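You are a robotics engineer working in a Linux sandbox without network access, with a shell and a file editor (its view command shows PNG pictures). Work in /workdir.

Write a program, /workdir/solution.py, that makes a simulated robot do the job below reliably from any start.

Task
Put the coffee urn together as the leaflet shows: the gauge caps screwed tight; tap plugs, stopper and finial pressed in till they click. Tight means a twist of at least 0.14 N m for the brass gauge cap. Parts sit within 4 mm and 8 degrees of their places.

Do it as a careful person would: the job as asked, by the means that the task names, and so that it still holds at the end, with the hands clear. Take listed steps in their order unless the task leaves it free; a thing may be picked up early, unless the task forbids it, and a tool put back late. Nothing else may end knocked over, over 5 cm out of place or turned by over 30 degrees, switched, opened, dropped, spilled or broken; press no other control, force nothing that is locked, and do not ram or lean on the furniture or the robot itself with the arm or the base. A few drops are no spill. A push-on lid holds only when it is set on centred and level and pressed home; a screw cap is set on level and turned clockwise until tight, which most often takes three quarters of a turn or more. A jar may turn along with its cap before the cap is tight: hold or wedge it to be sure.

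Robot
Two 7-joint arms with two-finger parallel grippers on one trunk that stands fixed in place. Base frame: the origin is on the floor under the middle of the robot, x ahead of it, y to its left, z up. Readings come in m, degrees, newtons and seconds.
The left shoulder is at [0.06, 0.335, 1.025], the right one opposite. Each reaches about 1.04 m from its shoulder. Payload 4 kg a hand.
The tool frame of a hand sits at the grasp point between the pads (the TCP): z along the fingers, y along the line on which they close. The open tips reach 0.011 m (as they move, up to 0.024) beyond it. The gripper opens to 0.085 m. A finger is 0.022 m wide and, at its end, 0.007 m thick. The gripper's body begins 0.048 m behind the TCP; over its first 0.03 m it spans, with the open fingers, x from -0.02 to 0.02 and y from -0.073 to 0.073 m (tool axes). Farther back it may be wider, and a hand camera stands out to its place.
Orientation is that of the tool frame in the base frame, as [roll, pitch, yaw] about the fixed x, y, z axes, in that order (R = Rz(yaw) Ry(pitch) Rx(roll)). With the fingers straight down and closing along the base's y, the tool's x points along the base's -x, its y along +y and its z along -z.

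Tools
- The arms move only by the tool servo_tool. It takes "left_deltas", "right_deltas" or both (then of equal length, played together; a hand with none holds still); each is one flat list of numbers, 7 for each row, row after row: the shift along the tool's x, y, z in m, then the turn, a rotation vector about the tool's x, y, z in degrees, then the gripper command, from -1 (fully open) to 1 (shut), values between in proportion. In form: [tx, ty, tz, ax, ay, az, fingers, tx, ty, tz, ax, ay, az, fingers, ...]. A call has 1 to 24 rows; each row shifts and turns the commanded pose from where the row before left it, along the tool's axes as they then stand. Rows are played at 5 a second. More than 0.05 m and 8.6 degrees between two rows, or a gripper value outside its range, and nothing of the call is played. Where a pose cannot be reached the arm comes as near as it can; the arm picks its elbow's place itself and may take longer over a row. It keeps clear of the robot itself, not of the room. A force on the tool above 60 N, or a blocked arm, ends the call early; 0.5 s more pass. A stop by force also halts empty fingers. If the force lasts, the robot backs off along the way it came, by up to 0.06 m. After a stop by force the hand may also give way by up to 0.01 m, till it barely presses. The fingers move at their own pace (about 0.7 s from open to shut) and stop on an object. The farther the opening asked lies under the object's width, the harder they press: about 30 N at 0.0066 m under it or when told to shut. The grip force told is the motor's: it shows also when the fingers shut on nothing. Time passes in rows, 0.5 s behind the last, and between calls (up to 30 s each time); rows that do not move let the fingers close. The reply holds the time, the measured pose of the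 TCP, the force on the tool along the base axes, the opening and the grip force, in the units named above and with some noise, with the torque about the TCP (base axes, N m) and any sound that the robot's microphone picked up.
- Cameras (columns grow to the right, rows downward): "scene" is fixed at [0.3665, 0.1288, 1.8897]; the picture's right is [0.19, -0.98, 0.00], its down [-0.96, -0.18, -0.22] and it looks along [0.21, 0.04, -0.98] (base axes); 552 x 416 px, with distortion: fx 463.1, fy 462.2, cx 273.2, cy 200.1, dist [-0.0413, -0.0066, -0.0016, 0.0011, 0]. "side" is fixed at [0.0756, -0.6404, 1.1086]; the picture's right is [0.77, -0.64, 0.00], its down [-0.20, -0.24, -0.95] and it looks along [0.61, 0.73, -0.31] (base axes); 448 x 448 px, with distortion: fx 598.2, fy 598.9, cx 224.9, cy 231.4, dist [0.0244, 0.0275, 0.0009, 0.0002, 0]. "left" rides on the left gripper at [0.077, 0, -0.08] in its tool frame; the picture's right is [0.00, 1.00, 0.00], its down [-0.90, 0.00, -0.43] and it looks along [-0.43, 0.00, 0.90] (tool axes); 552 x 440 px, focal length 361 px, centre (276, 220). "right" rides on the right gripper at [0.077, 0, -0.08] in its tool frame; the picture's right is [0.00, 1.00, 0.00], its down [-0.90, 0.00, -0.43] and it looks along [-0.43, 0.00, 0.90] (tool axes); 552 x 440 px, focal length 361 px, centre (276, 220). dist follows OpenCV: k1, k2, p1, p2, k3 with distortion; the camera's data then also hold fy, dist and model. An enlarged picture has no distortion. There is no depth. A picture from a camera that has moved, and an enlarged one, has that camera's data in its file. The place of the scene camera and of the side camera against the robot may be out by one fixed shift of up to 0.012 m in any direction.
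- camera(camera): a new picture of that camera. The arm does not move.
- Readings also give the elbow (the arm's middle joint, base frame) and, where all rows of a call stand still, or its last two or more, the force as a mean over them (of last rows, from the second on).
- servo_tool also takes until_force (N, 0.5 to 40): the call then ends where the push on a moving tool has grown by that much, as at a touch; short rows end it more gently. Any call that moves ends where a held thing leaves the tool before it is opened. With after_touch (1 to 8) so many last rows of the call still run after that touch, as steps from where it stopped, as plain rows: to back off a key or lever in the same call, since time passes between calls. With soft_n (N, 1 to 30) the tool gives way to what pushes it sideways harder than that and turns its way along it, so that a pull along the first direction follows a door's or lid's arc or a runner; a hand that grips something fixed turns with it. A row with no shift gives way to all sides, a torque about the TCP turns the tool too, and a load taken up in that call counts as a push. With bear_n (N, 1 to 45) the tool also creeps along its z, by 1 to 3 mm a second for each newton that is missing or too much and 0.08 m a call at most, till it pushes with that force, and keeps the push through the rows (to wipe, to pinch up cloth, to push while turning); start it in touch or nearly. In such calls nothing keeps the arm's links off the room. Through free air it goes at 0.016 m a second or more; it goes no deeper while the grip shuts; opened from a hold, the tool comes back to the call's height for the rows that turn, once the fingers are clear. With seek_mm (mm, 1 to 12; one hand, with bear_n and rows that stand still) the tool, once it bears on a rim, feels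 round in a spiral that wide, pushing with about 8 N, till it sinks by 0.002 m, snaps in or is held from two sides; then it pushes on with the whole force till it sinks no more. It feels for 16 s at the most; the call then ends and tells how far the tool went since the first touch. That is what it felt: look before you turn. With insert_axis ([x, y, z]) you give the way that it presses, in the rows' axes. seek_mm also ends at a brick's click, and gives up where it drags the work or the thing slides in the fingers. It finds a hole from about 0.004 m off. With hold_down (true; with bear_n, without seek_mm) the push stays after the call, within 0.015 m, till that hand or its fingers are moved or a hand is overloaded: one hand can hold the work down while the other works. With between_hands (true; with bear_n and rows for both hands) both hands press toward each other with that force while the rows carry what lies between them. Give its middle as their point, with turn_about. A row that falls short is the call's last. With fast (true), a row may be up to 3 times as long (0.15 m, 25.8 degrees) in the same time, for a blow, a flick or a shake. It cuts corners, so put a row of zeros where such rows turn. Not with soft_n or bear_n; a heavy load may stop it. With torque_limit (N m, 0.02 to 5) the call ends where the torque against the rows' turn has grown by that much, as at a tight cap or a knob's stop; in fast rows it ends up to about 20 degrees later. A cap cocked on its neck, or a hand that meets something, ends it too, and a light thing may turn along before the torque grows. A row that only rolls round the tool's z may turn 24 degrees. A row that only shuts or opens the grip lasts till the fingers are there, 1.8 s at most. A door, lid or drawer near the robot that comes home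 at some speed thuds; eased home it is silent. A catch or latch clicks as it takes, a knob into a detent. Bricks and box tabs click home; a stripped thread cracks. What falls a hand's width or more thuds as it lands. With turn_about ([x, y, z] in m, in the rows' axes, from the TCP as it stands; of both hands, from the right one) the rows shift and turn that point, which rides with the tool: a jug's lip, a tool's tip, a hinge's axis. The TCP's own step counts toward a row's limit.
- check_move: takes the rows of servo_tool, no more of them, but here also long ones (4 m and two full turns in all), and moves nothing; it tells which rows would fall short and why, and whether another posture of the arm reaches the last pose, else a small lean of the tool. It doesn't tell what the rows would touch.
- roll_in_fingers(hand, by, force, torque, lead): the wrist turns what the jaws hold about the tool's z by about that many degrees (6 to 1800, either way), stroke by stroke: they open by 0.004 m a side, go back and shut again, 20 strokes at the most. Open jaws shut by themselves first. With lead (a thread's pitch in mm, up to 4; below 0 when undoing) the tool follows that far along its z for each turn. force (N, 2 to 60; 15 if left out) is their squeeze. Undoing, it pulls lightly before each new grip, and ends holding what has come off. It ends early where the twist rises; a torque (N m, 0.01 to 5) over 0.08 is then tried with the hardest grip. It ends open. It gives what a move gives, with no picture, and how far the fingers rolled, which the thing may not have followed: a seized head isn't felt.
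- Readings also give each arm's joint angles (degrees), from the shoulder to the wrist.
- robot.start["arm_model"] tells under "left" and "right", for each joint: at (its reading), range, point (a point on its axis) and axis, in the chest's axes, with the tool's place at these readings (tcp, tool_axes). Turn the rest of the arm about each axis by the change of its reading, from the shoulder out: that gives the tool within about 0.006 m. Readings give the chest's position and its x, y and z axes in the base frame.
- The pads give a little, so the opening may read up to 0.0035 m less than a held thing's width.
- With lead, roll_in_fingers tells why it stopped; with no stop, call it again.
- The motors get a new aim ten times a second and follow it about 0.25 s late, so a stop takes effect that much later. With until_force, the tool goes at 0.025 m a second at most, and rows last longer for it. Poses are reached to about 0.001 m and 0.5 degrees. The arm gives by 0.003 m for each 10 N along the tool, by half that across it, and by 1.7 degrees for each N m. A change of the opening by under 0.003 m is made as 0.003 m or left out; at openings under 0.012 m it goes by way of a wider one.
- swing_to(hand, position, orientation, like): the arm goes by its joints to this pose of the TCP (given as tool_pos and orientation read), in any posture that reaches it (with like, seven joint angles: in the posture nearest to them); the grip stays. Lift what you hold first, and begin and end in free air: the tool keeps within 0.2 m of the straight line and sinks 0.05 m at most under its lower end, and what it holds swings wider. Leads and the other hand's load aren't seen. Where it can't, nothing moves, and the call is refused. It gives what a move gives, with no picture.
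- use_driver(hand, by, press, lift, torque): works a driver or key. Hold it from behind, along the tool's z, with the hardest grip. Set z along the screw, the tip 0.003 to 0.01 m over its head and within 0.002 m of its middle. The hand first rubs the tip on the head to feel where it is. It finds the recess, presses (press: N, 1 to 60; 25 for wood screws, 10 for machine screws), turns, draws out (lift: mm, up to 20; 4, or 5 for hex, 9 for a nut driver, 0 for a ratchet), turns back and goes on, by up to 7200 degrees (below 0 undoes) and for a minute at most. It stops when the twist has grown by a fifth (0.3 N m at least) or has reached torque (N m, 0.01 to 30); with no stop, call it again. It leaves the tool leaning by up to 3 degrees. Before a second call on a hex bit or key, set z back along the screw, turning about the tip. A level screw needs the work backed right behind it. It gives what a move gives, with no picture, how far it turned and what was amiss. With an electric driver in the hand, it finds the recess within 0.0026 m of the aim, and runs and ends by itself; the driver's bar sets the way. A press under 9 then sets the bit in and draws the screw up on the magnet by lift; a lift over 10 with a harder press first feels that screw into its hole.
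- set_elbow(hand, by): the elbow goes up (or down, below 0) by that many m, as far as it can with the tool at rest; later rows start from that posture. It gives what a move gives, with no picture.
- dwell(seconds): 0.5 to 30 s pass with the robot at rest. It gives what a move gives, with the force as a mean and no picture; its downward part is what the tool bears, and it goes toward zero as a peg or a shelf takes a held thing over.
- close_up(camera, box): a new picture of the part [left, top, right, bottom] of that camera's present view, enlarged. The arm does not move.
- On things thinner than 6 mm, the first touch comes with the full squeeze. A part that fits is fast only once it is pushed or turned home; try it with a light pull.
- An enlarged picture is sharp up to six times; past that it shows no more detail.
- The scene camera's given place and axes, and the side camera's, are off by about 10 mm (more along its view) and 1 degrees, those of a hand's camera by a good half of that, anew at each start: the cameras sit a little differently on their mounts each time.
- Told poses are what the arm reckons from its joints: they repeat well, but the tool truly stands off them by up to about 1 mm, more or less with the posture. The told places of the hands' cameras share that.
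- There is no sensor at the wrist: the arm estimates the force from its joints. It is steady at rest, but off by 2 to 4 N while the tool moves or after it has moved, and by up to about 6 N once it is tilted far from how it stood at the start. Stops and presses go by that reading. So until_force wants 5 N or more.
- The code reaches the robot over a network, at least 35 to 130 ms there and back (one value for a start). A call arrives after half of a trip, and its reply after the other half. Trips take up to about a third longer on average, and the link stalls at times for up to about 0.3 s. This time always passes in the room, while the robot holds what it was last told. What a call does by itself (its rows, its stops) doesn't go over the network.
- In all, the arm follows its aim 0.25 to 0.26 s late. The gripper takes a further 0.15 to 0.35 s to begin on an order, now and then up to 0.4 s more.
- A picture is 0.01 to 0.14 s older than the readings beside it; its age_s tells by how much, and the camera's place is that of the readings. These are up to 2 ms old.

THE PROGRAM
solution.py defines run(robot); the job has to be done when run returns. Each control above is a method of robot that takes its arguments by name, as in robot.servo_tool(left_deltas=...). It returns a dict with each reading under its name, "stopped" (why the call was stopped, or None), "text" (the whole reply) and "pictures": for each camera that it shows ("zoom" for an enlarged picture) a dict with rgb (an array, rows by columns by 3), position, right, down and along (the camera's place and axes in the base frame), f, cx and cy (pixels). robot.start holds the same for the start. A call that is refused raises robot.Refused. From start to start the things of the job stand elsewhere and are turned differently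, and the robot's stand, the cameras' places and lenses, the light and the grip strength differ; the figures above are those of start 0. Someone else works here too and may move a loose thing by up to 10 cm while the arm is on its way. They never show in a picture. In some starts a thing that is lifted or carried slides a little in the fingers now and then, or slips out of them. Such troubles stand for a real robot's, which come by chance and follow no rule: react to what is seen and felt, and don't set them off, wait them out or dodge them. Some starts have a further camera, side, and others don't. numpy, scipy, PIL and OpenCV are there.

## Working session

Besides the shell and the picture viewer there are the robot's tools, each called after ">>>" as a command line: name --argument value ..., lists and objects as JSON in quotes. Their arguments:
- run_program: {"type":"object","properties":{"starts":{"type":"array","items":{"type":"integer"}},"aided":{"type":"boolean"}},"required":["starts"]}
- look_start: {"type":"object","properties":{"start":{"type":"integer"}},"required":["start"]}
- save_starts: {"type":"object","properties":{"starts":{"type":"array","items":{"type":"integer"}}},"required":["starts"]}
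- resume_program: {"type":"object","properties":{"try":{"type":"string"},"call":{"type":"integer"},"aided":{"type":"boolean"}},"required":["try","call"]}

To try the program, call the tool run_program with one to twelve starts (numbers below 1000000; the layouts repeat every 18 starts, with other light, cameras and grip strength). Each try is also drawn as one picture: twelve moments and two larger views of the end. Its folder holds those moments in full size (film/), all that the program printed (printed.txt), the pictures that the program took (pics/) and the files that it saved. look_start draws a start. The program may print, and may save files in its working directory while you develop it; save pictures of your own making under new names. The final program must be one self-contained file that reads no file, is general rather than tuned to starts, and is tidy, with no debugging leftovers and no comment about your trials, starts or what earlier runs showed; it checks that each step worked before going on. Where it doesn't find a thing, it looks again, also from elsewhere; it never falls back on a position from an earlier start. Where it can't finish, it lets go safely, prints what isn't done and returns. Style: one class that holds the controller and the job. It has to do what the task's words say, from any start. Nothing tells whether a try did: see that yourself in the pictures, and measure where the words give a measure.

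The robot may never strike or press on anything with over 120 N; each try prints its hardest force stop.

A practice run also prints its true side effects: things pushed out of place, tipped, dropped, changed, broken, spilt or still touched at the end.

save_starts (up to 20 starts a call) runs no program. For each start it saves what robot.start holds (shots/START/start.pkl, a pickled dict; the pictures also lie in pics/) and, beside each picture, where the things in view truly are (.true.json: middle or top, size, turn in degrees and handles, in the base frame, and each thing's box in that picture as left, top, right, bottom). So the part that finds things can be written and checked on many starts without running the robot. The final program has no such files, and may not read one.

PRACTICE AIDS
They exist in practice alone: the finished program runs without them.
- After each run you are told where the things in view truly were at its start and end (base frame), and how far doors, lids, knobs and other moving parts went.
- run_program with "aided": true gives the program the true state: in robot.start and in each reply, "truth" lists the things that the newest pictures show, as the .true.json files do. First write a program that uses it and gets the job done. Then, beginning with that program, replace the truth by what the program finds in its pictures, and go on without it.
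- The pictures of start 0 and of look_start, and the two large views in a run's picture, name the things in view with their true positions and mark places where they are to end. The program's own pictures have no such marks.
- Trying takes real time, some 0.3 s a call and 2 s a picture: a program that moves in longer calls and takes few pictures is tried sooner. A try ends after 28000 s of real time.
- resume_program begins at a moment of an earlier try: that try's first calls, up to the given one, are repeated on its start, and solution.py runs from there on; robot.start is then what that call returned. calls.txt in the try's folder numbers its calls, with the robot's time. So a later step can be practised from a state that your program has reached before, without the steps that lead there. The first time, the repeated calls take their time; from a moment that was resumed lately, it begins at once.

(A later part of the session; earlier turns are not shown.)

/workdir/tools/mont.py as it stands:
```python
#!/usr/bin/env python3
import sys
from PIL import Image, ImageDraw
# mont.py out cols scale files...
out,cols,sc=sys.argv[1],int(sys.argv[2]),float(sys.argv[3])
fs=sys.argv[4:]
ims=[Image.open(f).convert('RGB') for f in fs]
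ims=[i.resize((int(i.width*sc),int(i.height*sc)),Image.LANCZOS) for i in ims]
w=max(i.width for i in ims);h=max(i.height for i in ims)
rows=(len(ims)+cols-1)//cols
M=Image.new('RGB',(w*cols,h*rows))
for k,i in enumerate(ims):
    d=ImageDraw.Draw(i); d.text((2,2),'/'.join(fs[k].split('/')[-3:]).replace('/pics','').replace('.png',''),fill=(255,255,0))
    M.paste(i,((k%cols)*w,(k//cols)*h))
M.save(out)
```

View /workdir/v/a.png

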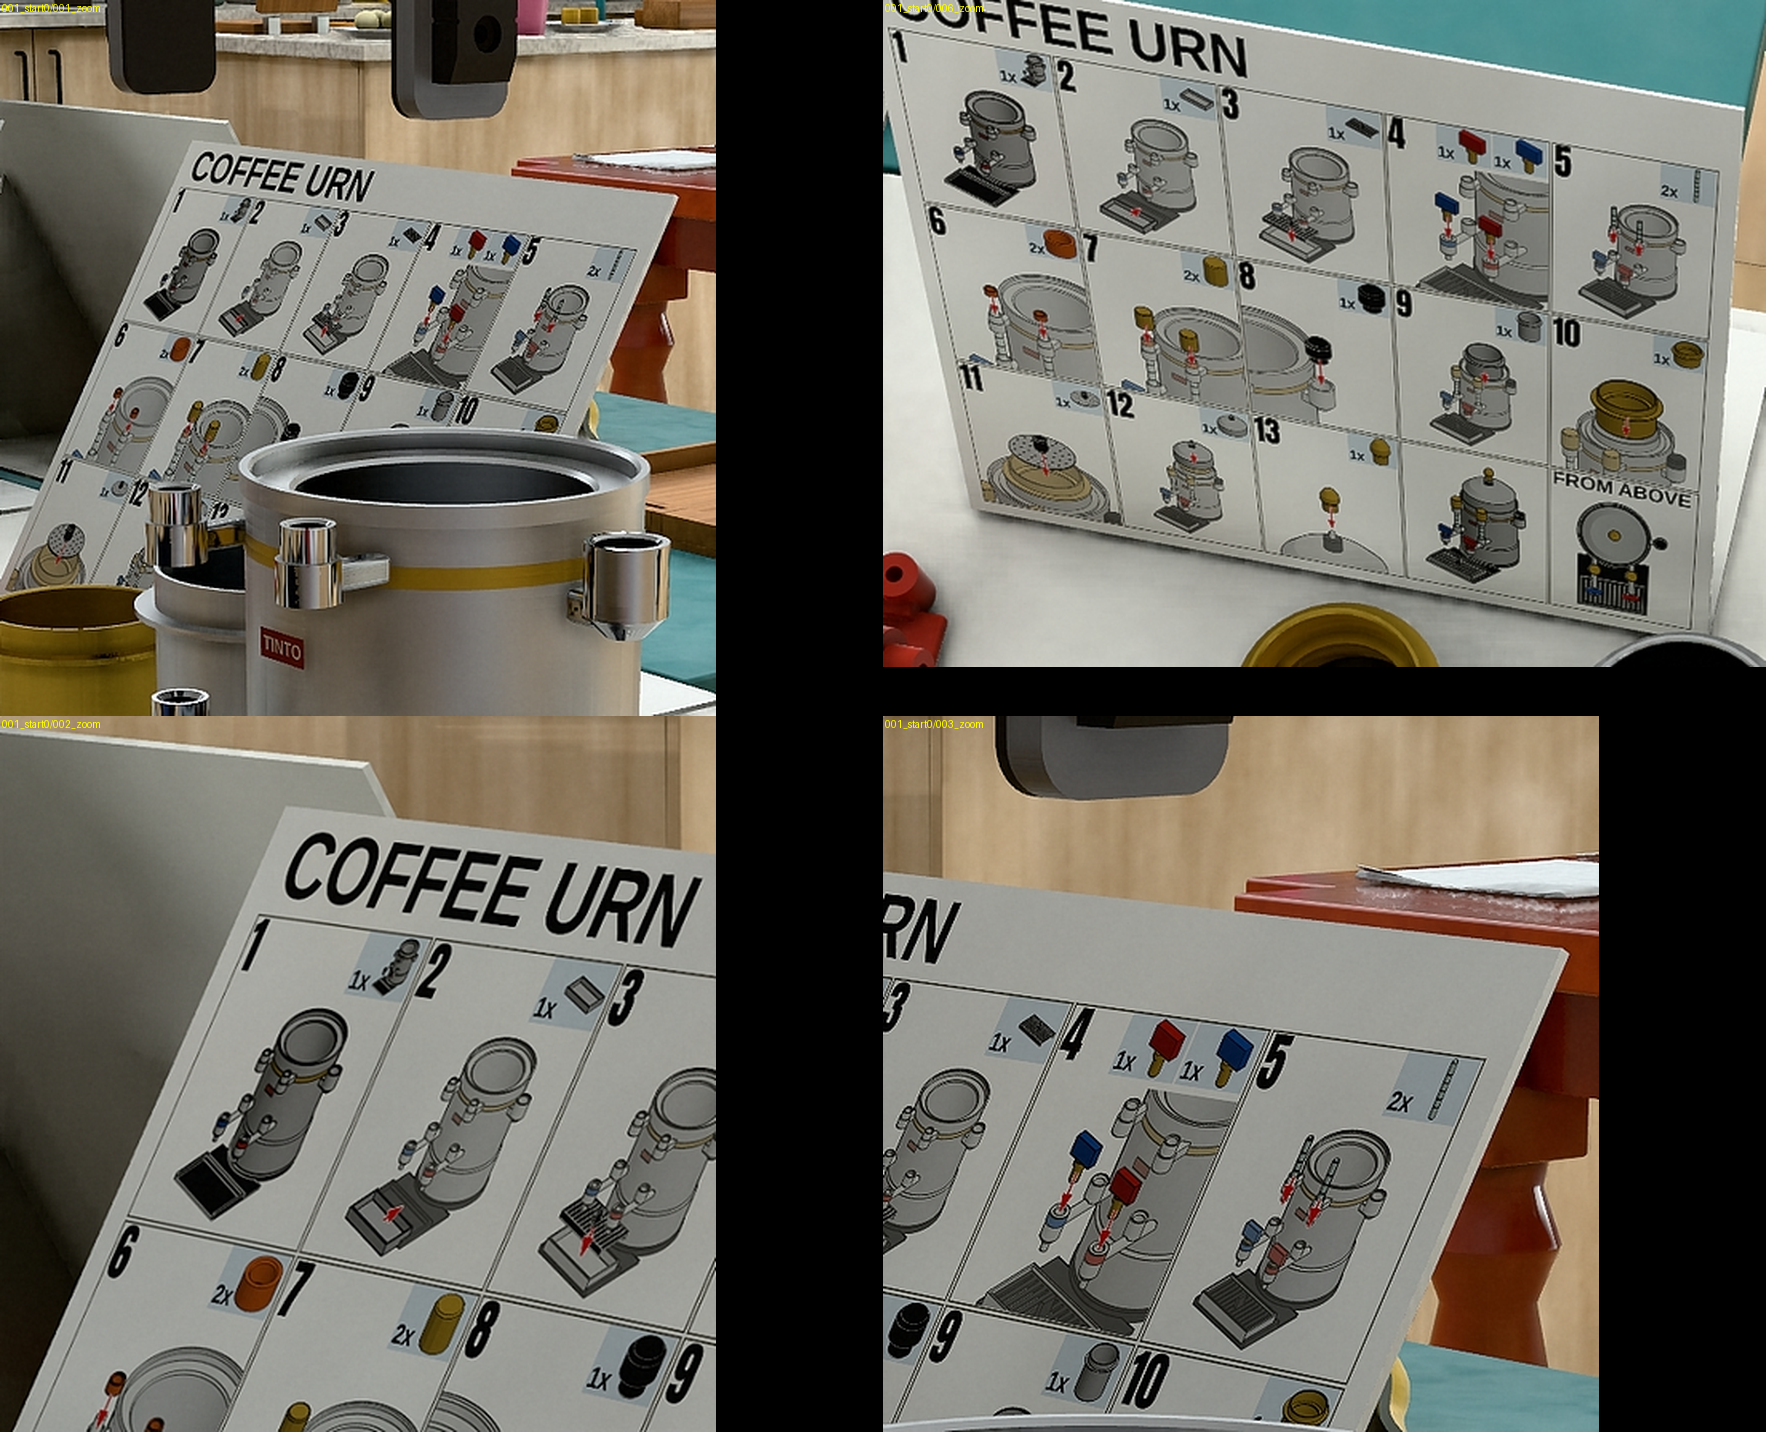

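View /workdir/v/b.png

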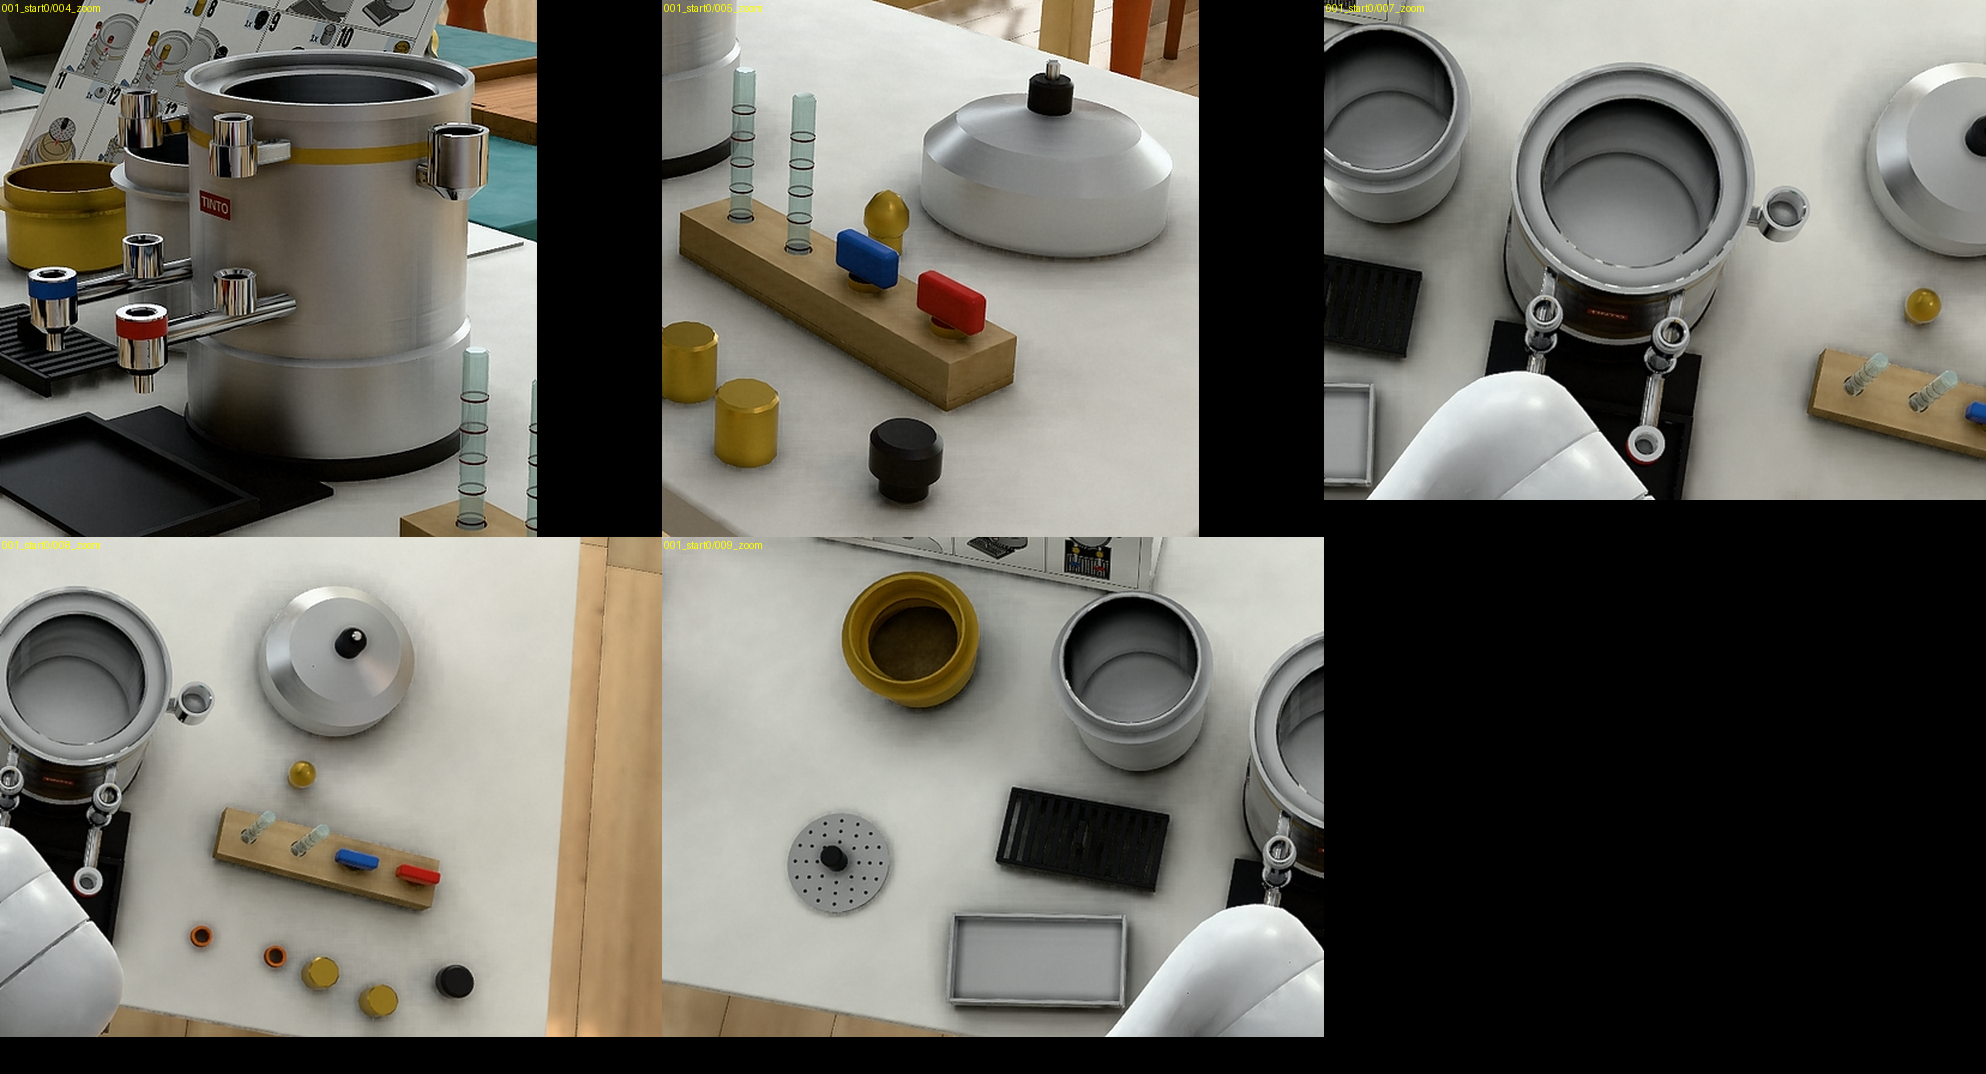

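View /workdir/runs/001_start0/film.png

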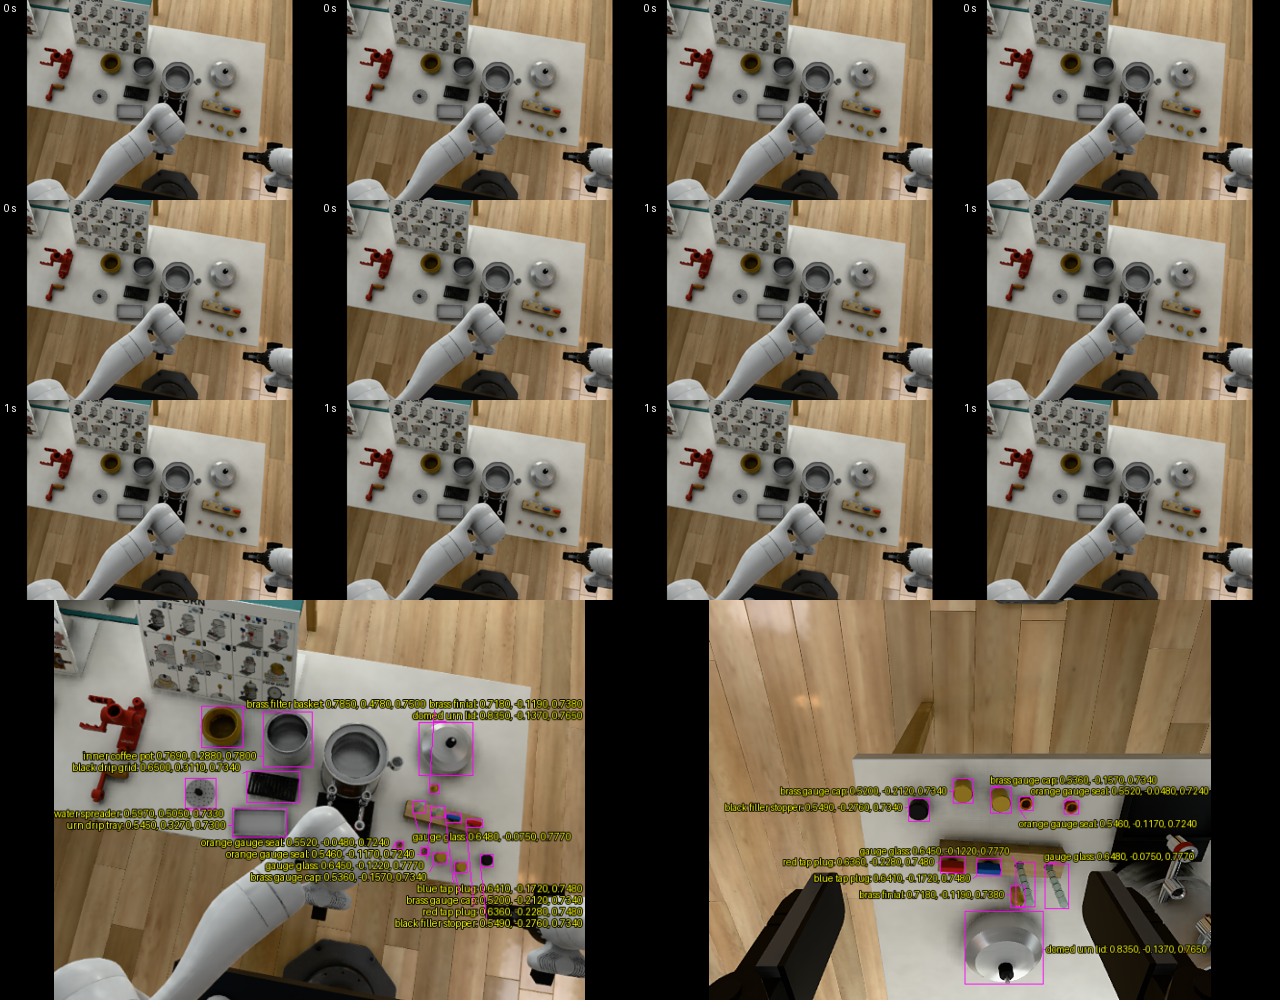

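```bash
cd /workdir; tools/mont.py v/a.png 3 1.1 shots/{0,1,2,3,4,5,6,7,8}/pics/000_scene.png;  tools/mont.py v/b.png 3 1.1 shots/{9,10,11,12,13,14,15,16,17}/pics/000_scene.png; python3 - <<'EOF'
import json,pickle,collections
D=collections.defaultdict(list)
for s in range(18):
    st=pickle.load(open(f'shots/{s}/start.pkl','rb'))
    T={}
    print(s, st['left_tool_pos'],st['right_tool_pos'],st['chest position'],st['chest axes'][0], st['pictures']['scene']['position'], round(st['pictures']['left']['f']), round(st['pictures']['right']['f']), st['pictures']['left']['rgb'].shape, st['pictures']['scene']['rgb'].shape, list(st['pictures']))
    for c in ['scene','left','right','side']:
        try: th=json.load(open(f'shots/{s}/pics/000_{c}.true.json'))['things']
        except: continue
        for t in th: T[(t['name'],tuple(t['centre']))]=t
    for k,t in T.items(): D[k[0]].append((s,t['centre'],t['yaw'],t['size']))
for k,v in D.items():
    print(k)
    print('  ', '; '.join(f"{s}:{c[0]:.3f},{c[1]:.3f},{c[2]:.3f} {y:.0f}" for s,c,y,sz in v)); print('  ',set(tuple(x[3]) for x in v))
EOF
```

```text
0 [0.4395, 0.1331, 1.0429] [0.4048, -0.2182, 1.088] [-0.0001, -0.0001, 1.0248] [1.0, -0.0004, 0.0] [0.3665 0.1288 1.8897] 361 361 (440, 552, 3) (416, 552, 3) ['scene', 'right', 'left', 'side']
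1 [0.4526, 0.0816, 1.06] [0.4837, -0.2475, 1.0526] [-0.0002, 0.0001, 1.0246] [1.0, -0.0004, 0.0] [0.4563 0.216  1.9262] 361 361 (440, 552, 3) (416, 552, 3) ['scene', 'right', 'left', 'side']
2 [0.4966, 0.2216, 1.0568] [0.4114, -0.2053, 1.0843] [-0.0, -0.0001, 1.0249] [1.0, 0.0, 0.0] [0.4004 0.2632 1.8896] 361 361 (440, 552, 3) (416, 552, 3) ['scene', 'right', 'left', 'side']
3 [0.4292, 0.1645, 1.0982] [0.4733, -0.2668, 1.0871] [-0.0, -0.0001, 1.0247] [1.0, -0.0004, 0.0] [0.1193 0.307  2.1788] 361 361 (440, 552, 3) (416, 552, 3) ['scene', 'right', 'left', 'side']
4 [0.441, 0.1313, 1.0962] [0.5185, -0.3534, 1.0219] [-0.0, 0.0001, 1.0248] [1.0, -0.0004, 0.0] [0.5642 0.3281 1.9519] 361 361 (440, 552, 3) (416, 552, 3) ['scene', 'right', 'left', 'side']
5 [0.4453, 0.1138, 1.0937] [0.4616, -0.2878, 1.0775] [-0.0001, 0.0003, 1.0249] [1.0, -0.0004, 0.0] [0.3237 0.1022 1.8777] 361 361 (440, 552, 3) (416, 552, 3) ['scene', 'right', 'left', 'side']
6 [0.4343, 0.1514, 1.0909] [0.4692, -0.275, 1.0382] [-0.0001, 0.0001, 1.0249] [1.0, -0.0004, 0.0] [0.1214 0.3843 2.1915] 361 361 (440, 552, 3) (416, 552, 3) ['scene', 'right', 'left', 'side']
7 [0.4261, 0.1729, 1.0649] [0.4625, -0.2858, 1.0513] [0.0002, 0.0001, 1.0251] [1.0, -0.0004, 0.0] [0.2316 0.2428 1.8534] 361 361 (440, 552, 3) (416, 552, 3) ['scene', 'right', 'left', 'side']
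8 [0.5179, 0.1637, 1.0395] [0.4853, -0.2447, 1.0671] [-0.0001, 0.0, 1.0251] [1.0, -0.0004, 0.0] [0.3668 0.2138 1.9065] 361 361 (440, 552, 3) (416, 552, 3) ['scene', 'right', 'left', 'side']
9 [0.4501, 0.0931, 1.0633] [0.4142, -0.1996, 1.0737] [0.0001, 0.0, 1.0246] [1.0, -0.0004, 0.0] [0.5512 0.1632 1.8988] 361 361 (440, 552, 3) (416, 552, 3) ['scene', 'right', 'left', 'side']
10 [0.501, 0.2095, 1.0229] [0.4693, -0.2729, 1.0105] [-0.0, 0.0002, 1.0247] [1.0, -0.0004, 0.0] [0.8505 0.139  1.8634] 361 361 (440, 552, 3) (416, 552, 3) ['scene', 'right', 'left', 'side']
11 [0.4396, 0.1328, 1.0705] [0.4721, -0.2697, 1.0523] [-0.0001, 0.0, 1.0249] [1.0, -0.0004, 0.0] [0.3507 0.1156 1.8797] 361 361 (440, 552, 3) (416, 552, 3) ['scene', 'right', 'left', 'side']
12 [0.5118, 0.1826, 1.0447] [0.4105, -0.2084, 1.0805] [0.0002, 0.0, 1.0248] [1.0, -0.0004, 0.0] [0.2549 0.4013 1.8668] 361 361 (440, 552, 3) (416, 552, 3) ['scene', 'right', 'left', 'side']
13 [0.4325, 0.1561, 1.0766] [0.41, -0.208, 1.0959] [-0.0003, -0.0, 1.0247] [1.0, -0.0004, 0.0] [0.2451 0.2561 1.8787] 361 361 (440, 552, 3) (416, 552, 3) ['scene', 'right', 'left', 'side']
14 [0.4431, 0.1225, 1.0493] [0.4168, -0.1941, 1.1159] [-0.0001, 0.0002, 1.0248] [1.0, -0.0004, 0.0] [0.6887 0.2811 1.8723] 361 361 (440, 552, 3) (416, 552, 3) ['scene', 'right', 'left', 'side']
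15 [0.4341, 0.1519, 1.0953] [0.4876, -0.2396, 1.0417] [0.0001, 0.0001, 1.0249] [1.0, -0.0004, 0.0] [0.3357 0.1954 1.9119] 361 361 (440, 552, 3) (416, 552, 3) ['scene', 'right', 'left', 'side']
16 [0.4394, 0.1346, 1.0911] [0.4798, -0.2549, 1.0505] [-0.0, -0.0001, 1.0249] [1.0, -0.0004, 0.0] [0.3895 0.21   1.8764] 361 361 (440, 552, 3) (416, 552, 3) ['scene', 'right', 'left', 'side']
17 [0.5122, 0.1808, 1.0104] [0.4705, -0.2721, 1.0782] [0.0001, -0.0001, 1.025] [1.0, -0.0004, 0.0] [0.1897 0.3952 2.2075] 361 361 (440, 552, 3) (416, 552, 3) ['scene', 'right', 'left', 'side']
inner coffee pot
   0:0.769,0.288,0.780 -90; 1:0.876,0.182,0.780 -89; 2:0.770,0.292,0.780 -79; 3:0.767,0.283,0.780 -97; 4:0.764,0.279,0.780 -90; 5:0.769,0.302,0.780 -85; 6:0.763,0.290,0.780 -84; 7:0.769,0.314,0.780 -92; 8:0.823,0.293,0.780 -86; 9:0.892,0.181,0.780 -109; 10:0.772,0.288,0.780 -89; 11:0.774,0.278,0.780 -87; 12:0.775,0.284,0.780 -91; 13:0.766,0.303,0.780 -89; 14:0.762,0.295,0.780 -90; 15:0.762,0.296,0.780 -89; 16:0.777,0.278,0.780 -91; 17:0.778,0.317,0.780 -91
   {(0.126, 0.126, 0.12)}
brass filter basket
   0:0.785,0.478,0.750 -98; 1:0.776,0.385,0.750 -89; 2:0.727,0.445,0.750 -88; 3:0.746,0.465,0.750 -83; 4:0.765,0.427,0.750 -98; 5:0.716,0.489,0.750 -117; 6:0.767,0.482,0.750 -89; 7:0.717,0.501,0.750 -75; 8:0.755,0.476,0.750 -88; 9:0.739,0.495,0.750 -88; 10:0.717,0.455,0.750 -104; 11:0.699,0.459,0.750 -83; 12:0.770,0.466,0.750 -93; 13:0.713,0.493,0.750 -87; 14:0.752,0.499,0.750 -68; 15:0.718,0.487,0.750 -88; 16:0.712,0.458,0.750 -118; 17:0.716,0.493,0.750 -61
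   {(0.112, 0.112, 0.061)}
water spreader
   0:0.597,0.505,0.733 -81; 1:0.655,0.482,0.733 -78; 2:0.555,0.441,0.733 -91; 3:0.554,0.450,0.733 -66; 4:0.563,0.498,0.733 -76; 5:0.564,0.444,0.733 -74; 6:0.569,0.508,0.733 -118; 7:0.555,0.460,0.733 -81; 8:0.562,0.452,0.733 -114; 9:0.598,0.432,0.733 -101; 10:0.571,0.436,0.733 -111; 11:0.566,0.482,0.733 -101; 12:0.615,0.430,0.733 -79; 13:0.566,0.493,0.733 -77; 14:0.549,0.443,0.733 -76; 15:0.587,0.495,0.733 -108; 16:0.546,0.477,0.733 -91; 17:0.554,0.478,0.733 -76
   {(0.083, 0.083, 0.026)}
domed urn lid
   0:0.835,-0.137,0.765 -102; 1:0.763,-0.241,0.765 -94; 2:0.877,-0.219,0.765 -84; 3:0.847,-0.133,0.765 -87; 4:0.850,-0.247,0.765 -62; 5:0.869,-0.160,0.765 -66; 6:0.859,-0.139,0.765 -94; 7:0.848,-0.194,0.765 -63; 8:0.835,-0.160,0.765 -78; 9:0.754,-0.252,0.765 -92; 10:0.875,-0.152,0.765 -76; 11:0.831,-0.251,0.765 -114; 12:0.794,-0.211,0.765 -80; 13:0.870,-0.114,0.765 -90; 14:0.891,-0.103,0.765 -94; 15:0.851,-0.157,0.765 -94; 16:0.886,-0.196,0.765 -122; 17:0.843,-0.197,0.765 -110
   {(0.14, 0.14, 0.091)}
urn drip tray
   0:0.545,0.327,0.730 -81; 1:0.542,0.284,0.730 -100; 2:0.544,0.302,0.730 -88; 3:0.553,0.281,0.730 -93; 4:0.543,0.313,0.730 -82; 5:0.541,0.278,0.730 -93; 6:0.542,0.329,0.730 -91; 7:0.554,0.287,0.730 -96; 8:0.546,0.305,0.730 -85; 9:0.549,0.292,0.730 -88; 10:0.549,0.293,0.730 -90; 11:0.544,0.320,0.730 -79; 12:0.553,0.291,0.730 -90; 13:0.534,0.325,0.730 -94; 14:0.542,0.287,0.730 -83; 15:0.534,0.289,0.730 -89; 16:0.552,0.320,0.730 -92; 17:0.542,0.325,0.730 -88
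   {(0.14, 0.072, 0.02)}
black drip grid
   0:0.650,0.311,0.734 -90; 1:0.641,0.293,0.734 -91; 2:0.646,0.277,0.734 -91; 3:0.645,0.300,0.734 -90; 4:0.647,0.304,0.734 -94; 5:0.649,0.281,0.734 -86; 6:0.642,0.287,0.734 -86; 7:0.649,0.285,0.734 -90; 8:0.693,0.281,0.734 -101; 9:0.722,0.320,0.734 -65; 10:0.645,0.294,0.734 -84; 11:0.651,0.293,0.734 -90; 12:0.640,0.283,0.734 -88; 13:0.630,0.299,0.734 -90; 14:0.637,0.289,0.734 -90; 15:0.631,0.282,0.734 -95; 16:0.648,0.277,0.734 -83; 17:0.643,0.310,0.734 -90
   {(0.132, 0.064, 0.028)}
gauge glass
   0:0.648,-0.075,0.777 -95; 0:0.645,-0.122,0.777 -95; 1:0.639,-0.094,0.777 -95; 1:0.635,-0.141,0.777 -95; 2:0.637,-0.046,0.777 -85; 2:0.641,-0.093,0.777 -85; 3:0.651,-0.047,0.777 -89; 3:0.652,-0.094,0.777 -89; 4:0.606,-0.133,0.777 -89; 4:0.607,-0.180,0.777 -89; 5:0.640,-0.140,0.777 -99; 5:0.632,-0.186,0.777 -99; 6:0.621,-0.125,0.777 -84; 6:0.625,-0.172,0.777 -84; 7:0.609,-0.112,0.777 -78; 7:0.619,-0.158,0.777 -78; 8:0.626,-0.119,0.777 -87; 8:0.629,-0.166,0.777 -87; 9:0.621,-0.101,0.777 -93; 9:0.618,-0.147,0.777 -93; 10:0.611,-0.095,0.777 -77; 10:0.621,-0.141,0.777 -77; 11:0.648,-0.155,0.777 -94; 11:0.644,-0.202,0.777 -94; 12:0.647,-0.065,0.777 -89; 12:0.648,-0.112,0.777 -89; 13:0.631,-0.081,0.777 -96; 13:0.626,-0.128,0.777 -96; 14:0.643,-0.128,0.777 -89; 14:0.644,-0.175,0.777 -89; 15:0.652,-0.136,0.777 -91; 15:0.652,-0.183,0.777 -91; 16:0.615,-0.112,0.777 -84; 16:0.619,-0.159,0.777 -84; 17:0.644,-0.060,0.777 -89; 17:0.645,-0.107,0.777 -89
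   {(0.012, 0.012, 0.105)}
orange gauge seal
   0:0.552,-0.048,0.724 -111; 0:0.546,-0.117,0.724 -94; 1:0.621,-0.035,0.724 -85; 1:0.538,-0.106,0.724 -99; 2:0.564,-0.053,0.724 -100; 2:0.504,-0.082,0.724 -85; 3:0.560,-0.052,0.724 -119; 3:0.519,-0.081,0.724 -83; 4:0.512,-0.062,0.724 -86; 4:0.548,-0.124,0.724 -64; 5:0.563,-0.053,0.724 -104; 5:0.541,-0.136,0.724 -74; 6:0.552,-0.045,0.724 -95; 6:0.516,-0.041,0.724 -92; 7:0.528,-0.037,0.724 -118; 7:0.575,-0.050,0.724 -90; 8:0.510,-0.063,0.724 -103; 8:0.596,-0.050,0.724 -78; 9:0.552,-0.040,0.724 -90; 9:0.653,-0.045,0.724 -109; 10:0.567,-0.032,0.724 -79; 10:0.635,-0.031,0.724 -83; 11:0.553,-0.051,0.724 -108; 11:0.553,-0.098,0.724 -72; 12:0.531,-0.036,0.724 -80; 12:0.561,-0.089,0.724 -88; 13:0.541,-0.054,0.724 -121; 13:0.560,-0.109,0.724 -115; 14:0.527,-0.039,0.724 -84; 14:0.621,-0.056,0.724 -87; 15:0.559,-0.052,0.724 -97; 15:0.508,-0.052,0.724 -81; 16:0.563,-0.036,0.724 -108; 16:0.539,-0.118,0.724 -111; 17:0.596,-0.133,0.724 -88; 17:0.583,-0.041,0.724 -83
   {(0.019, 0.019, 0.009)}
brass finial
   0:0.718,-0.119,0.738 -112; 1:0.789,-0.045,0.738 -83; 2:0.714,-0.047,0.738 -71; 3:0.712,-0.086,0.738 -114; 4:0.593,-0.077,0.738 -74; 5:0.736,-0.083,0.738 -107; 6:0.619,-0.045,0.738 -61; 7:0.750,-0.043,0.738 -70; 8:0.726,-0.046,0.738 -88; 9:0.833,-0.039,0.738 -72; 10:0.705,-0.051,0.738 -66; 11:0.738,-0.122,0.738 -57; 12:0.732,-0.036,0.738 -79; 13:0.707,-0.106,0.738 -84; 14:0.722,-0.106,0.738 -95; 15:0.726,-0.089,0.738 -55; 16:0.860,-0.037,0.738 -114; 17:0.707,-0.066,0.738 -97
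   {(0.025, 0.025, 0.037)}
brass gauge cap
   0:0.536,-0.157,0.734 -94; 0:0.520,-0.212,0.734 -87; 1:0.547,-0.154,0.734 -95; 1:0.511,-0.222,0.734 -93; 2:0.534,-0.146,0.734 -122; 2:0.518,-0.198,0.734 -104; 3:0.533,-0.160,0.734 -80; 3:0.653,-0.276,0.734 -96; 4:0.665,-0.201,0.734 -108; 4:0.536,-0.234,0.734 -99; 5:0.645,-0.064,0.734 -58; 5:0.545,-0.201,0.734 -94; 6:0.509,-0.095,0.734 -92; 6:0.561,-0.214,0.734 -92; 7:0.538,-0.138,0.734 -89; 7:0.545,-0.183,0.734 -82; 8:0.673,-0.045,0.734 -116; 8:0.534,-0.138,0.734 -62; 9:0.598,-0.040,0.734 -74; 9:0.533,-0.178,0.734 -64; 10:0.515,-0.166,0.734 -85; 10:0.521,-0.234,0.734 -92; 11:0.645,-0.064,0.734 -103; 11:0.563,-0.153,0.734 -120; 12:0.581,-0.136,0.734 -104; 12:0.586,-0.196,0.734 -111; 13:0.547,-0.160,0.734 -81; 13:0.521,-0.221,0.734 -103; 14:0.587,-0.164,0.734 -102; 14:0.563,-0.223,0.734 -106; 15:0.608,-0.061,0.734 -73; 15:0.589,-0.175,0.734 -110; 16:0.647,-0.054,0.734 -90; 16:0.541,-0.173,0.734 -74; 17:0.551,-0.138,0.734 -97; 17:0.561,-0.200,0.734 -113
   {(0.028, 0.028, 0.028)}
blue tap plug
   0:0.641,-0.172,0.748 -95; 1:0.631,-0.191,0.748 -95; 2:0.645,-0.143,0.748 -85; 3:0.652,-0.144,0.748 -89; 4:0.608,-0.230,0.748 -89; 5:0.624,-0.235,0.748 -99; 6:0.630,-0.222,0.748 -84; 7:0.630,-0.207,0.748 -78; 8:0.631,-0.216,0.748 -87; 9:0.615,-0.197,0.748 -93; 10:0.632,-0.190,0.748 -77; 11:0.641,-0.252,0.748 -94; 12:0.649,-0.162,0.748 -89; 13:0.621,-0.177,0.748 -96; 14:0.644,-0.225,0.748 -89; 15:0.651,-0.233,0.748 -91; 16:0.624,-0.209,0.748 -84; 17:0.646,-0.157,0.748 -89
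   {(0.036, 0.017, 0.042)}
red tap plug
   0:0.636,-0.228,0.748 -95; 1:0.626,-0.247,0.748 -95; 2:0.650,-0.198,0.748 -85; 3:0.653,-0.200,0.748 -89; 4:0.608,-0.286,0.748 -89; 5:0.615,-0.291,0.748 -99; 6:0.636,-0.278,0.748 -84; 7:0.642,-0.261,0.748 -78; 8:0.635,-0.272,0.748 -87; 9:0.612,-0.253,0.748 -93; 10:0.644,-0.244,0.748 -77; 11:0.636,-0.307,0.748 -94; 12:0.651,-0.218,0.748 -89; 13:0.615,-0.233,0.748 -96; 14:0.645,-0.281,0.748 -89; 15:0.650,-0.289,0.748 -91; 16:0.630,-0.264,0.748 -84; 17:0.647,-0.213,0.748 -89
   {(0.036, 0.017, 0.042)}
black filler stopper
   0:0.549,-0.276,0.734 -121; 1:0.554,-0.304,0.734 -91; 2:0.572,-0.202,0.734 -105; 3:0.524,-0.211,0.734 -90; 4:0.519,-0.287,0.734 -91; 5:0.556,-0.317,0.734 -105; 6:0.565,-0.311,0.734 -89; 7:0.531,-0.257,0.734 -73; 8:0.519,-0.238,0.734 -110; 9:0.571,-0.315,0.734 -85; 10:0.673,-0.309,0.734 -116; 11:0.537,-0.267,0.734 -51; 12:0.540,-0.319,0.734 -127; 13:0.556,-0.326,0.734 -73; 14:0.525,-0.293,0.734 -124; 15:0.521,-0.273,0.734 -113; 16:0.545,-0.240,0.734 -81; 17:0.661,-0.293,0.734 -103
   {(0.03, 0.03, 0.028)}
```

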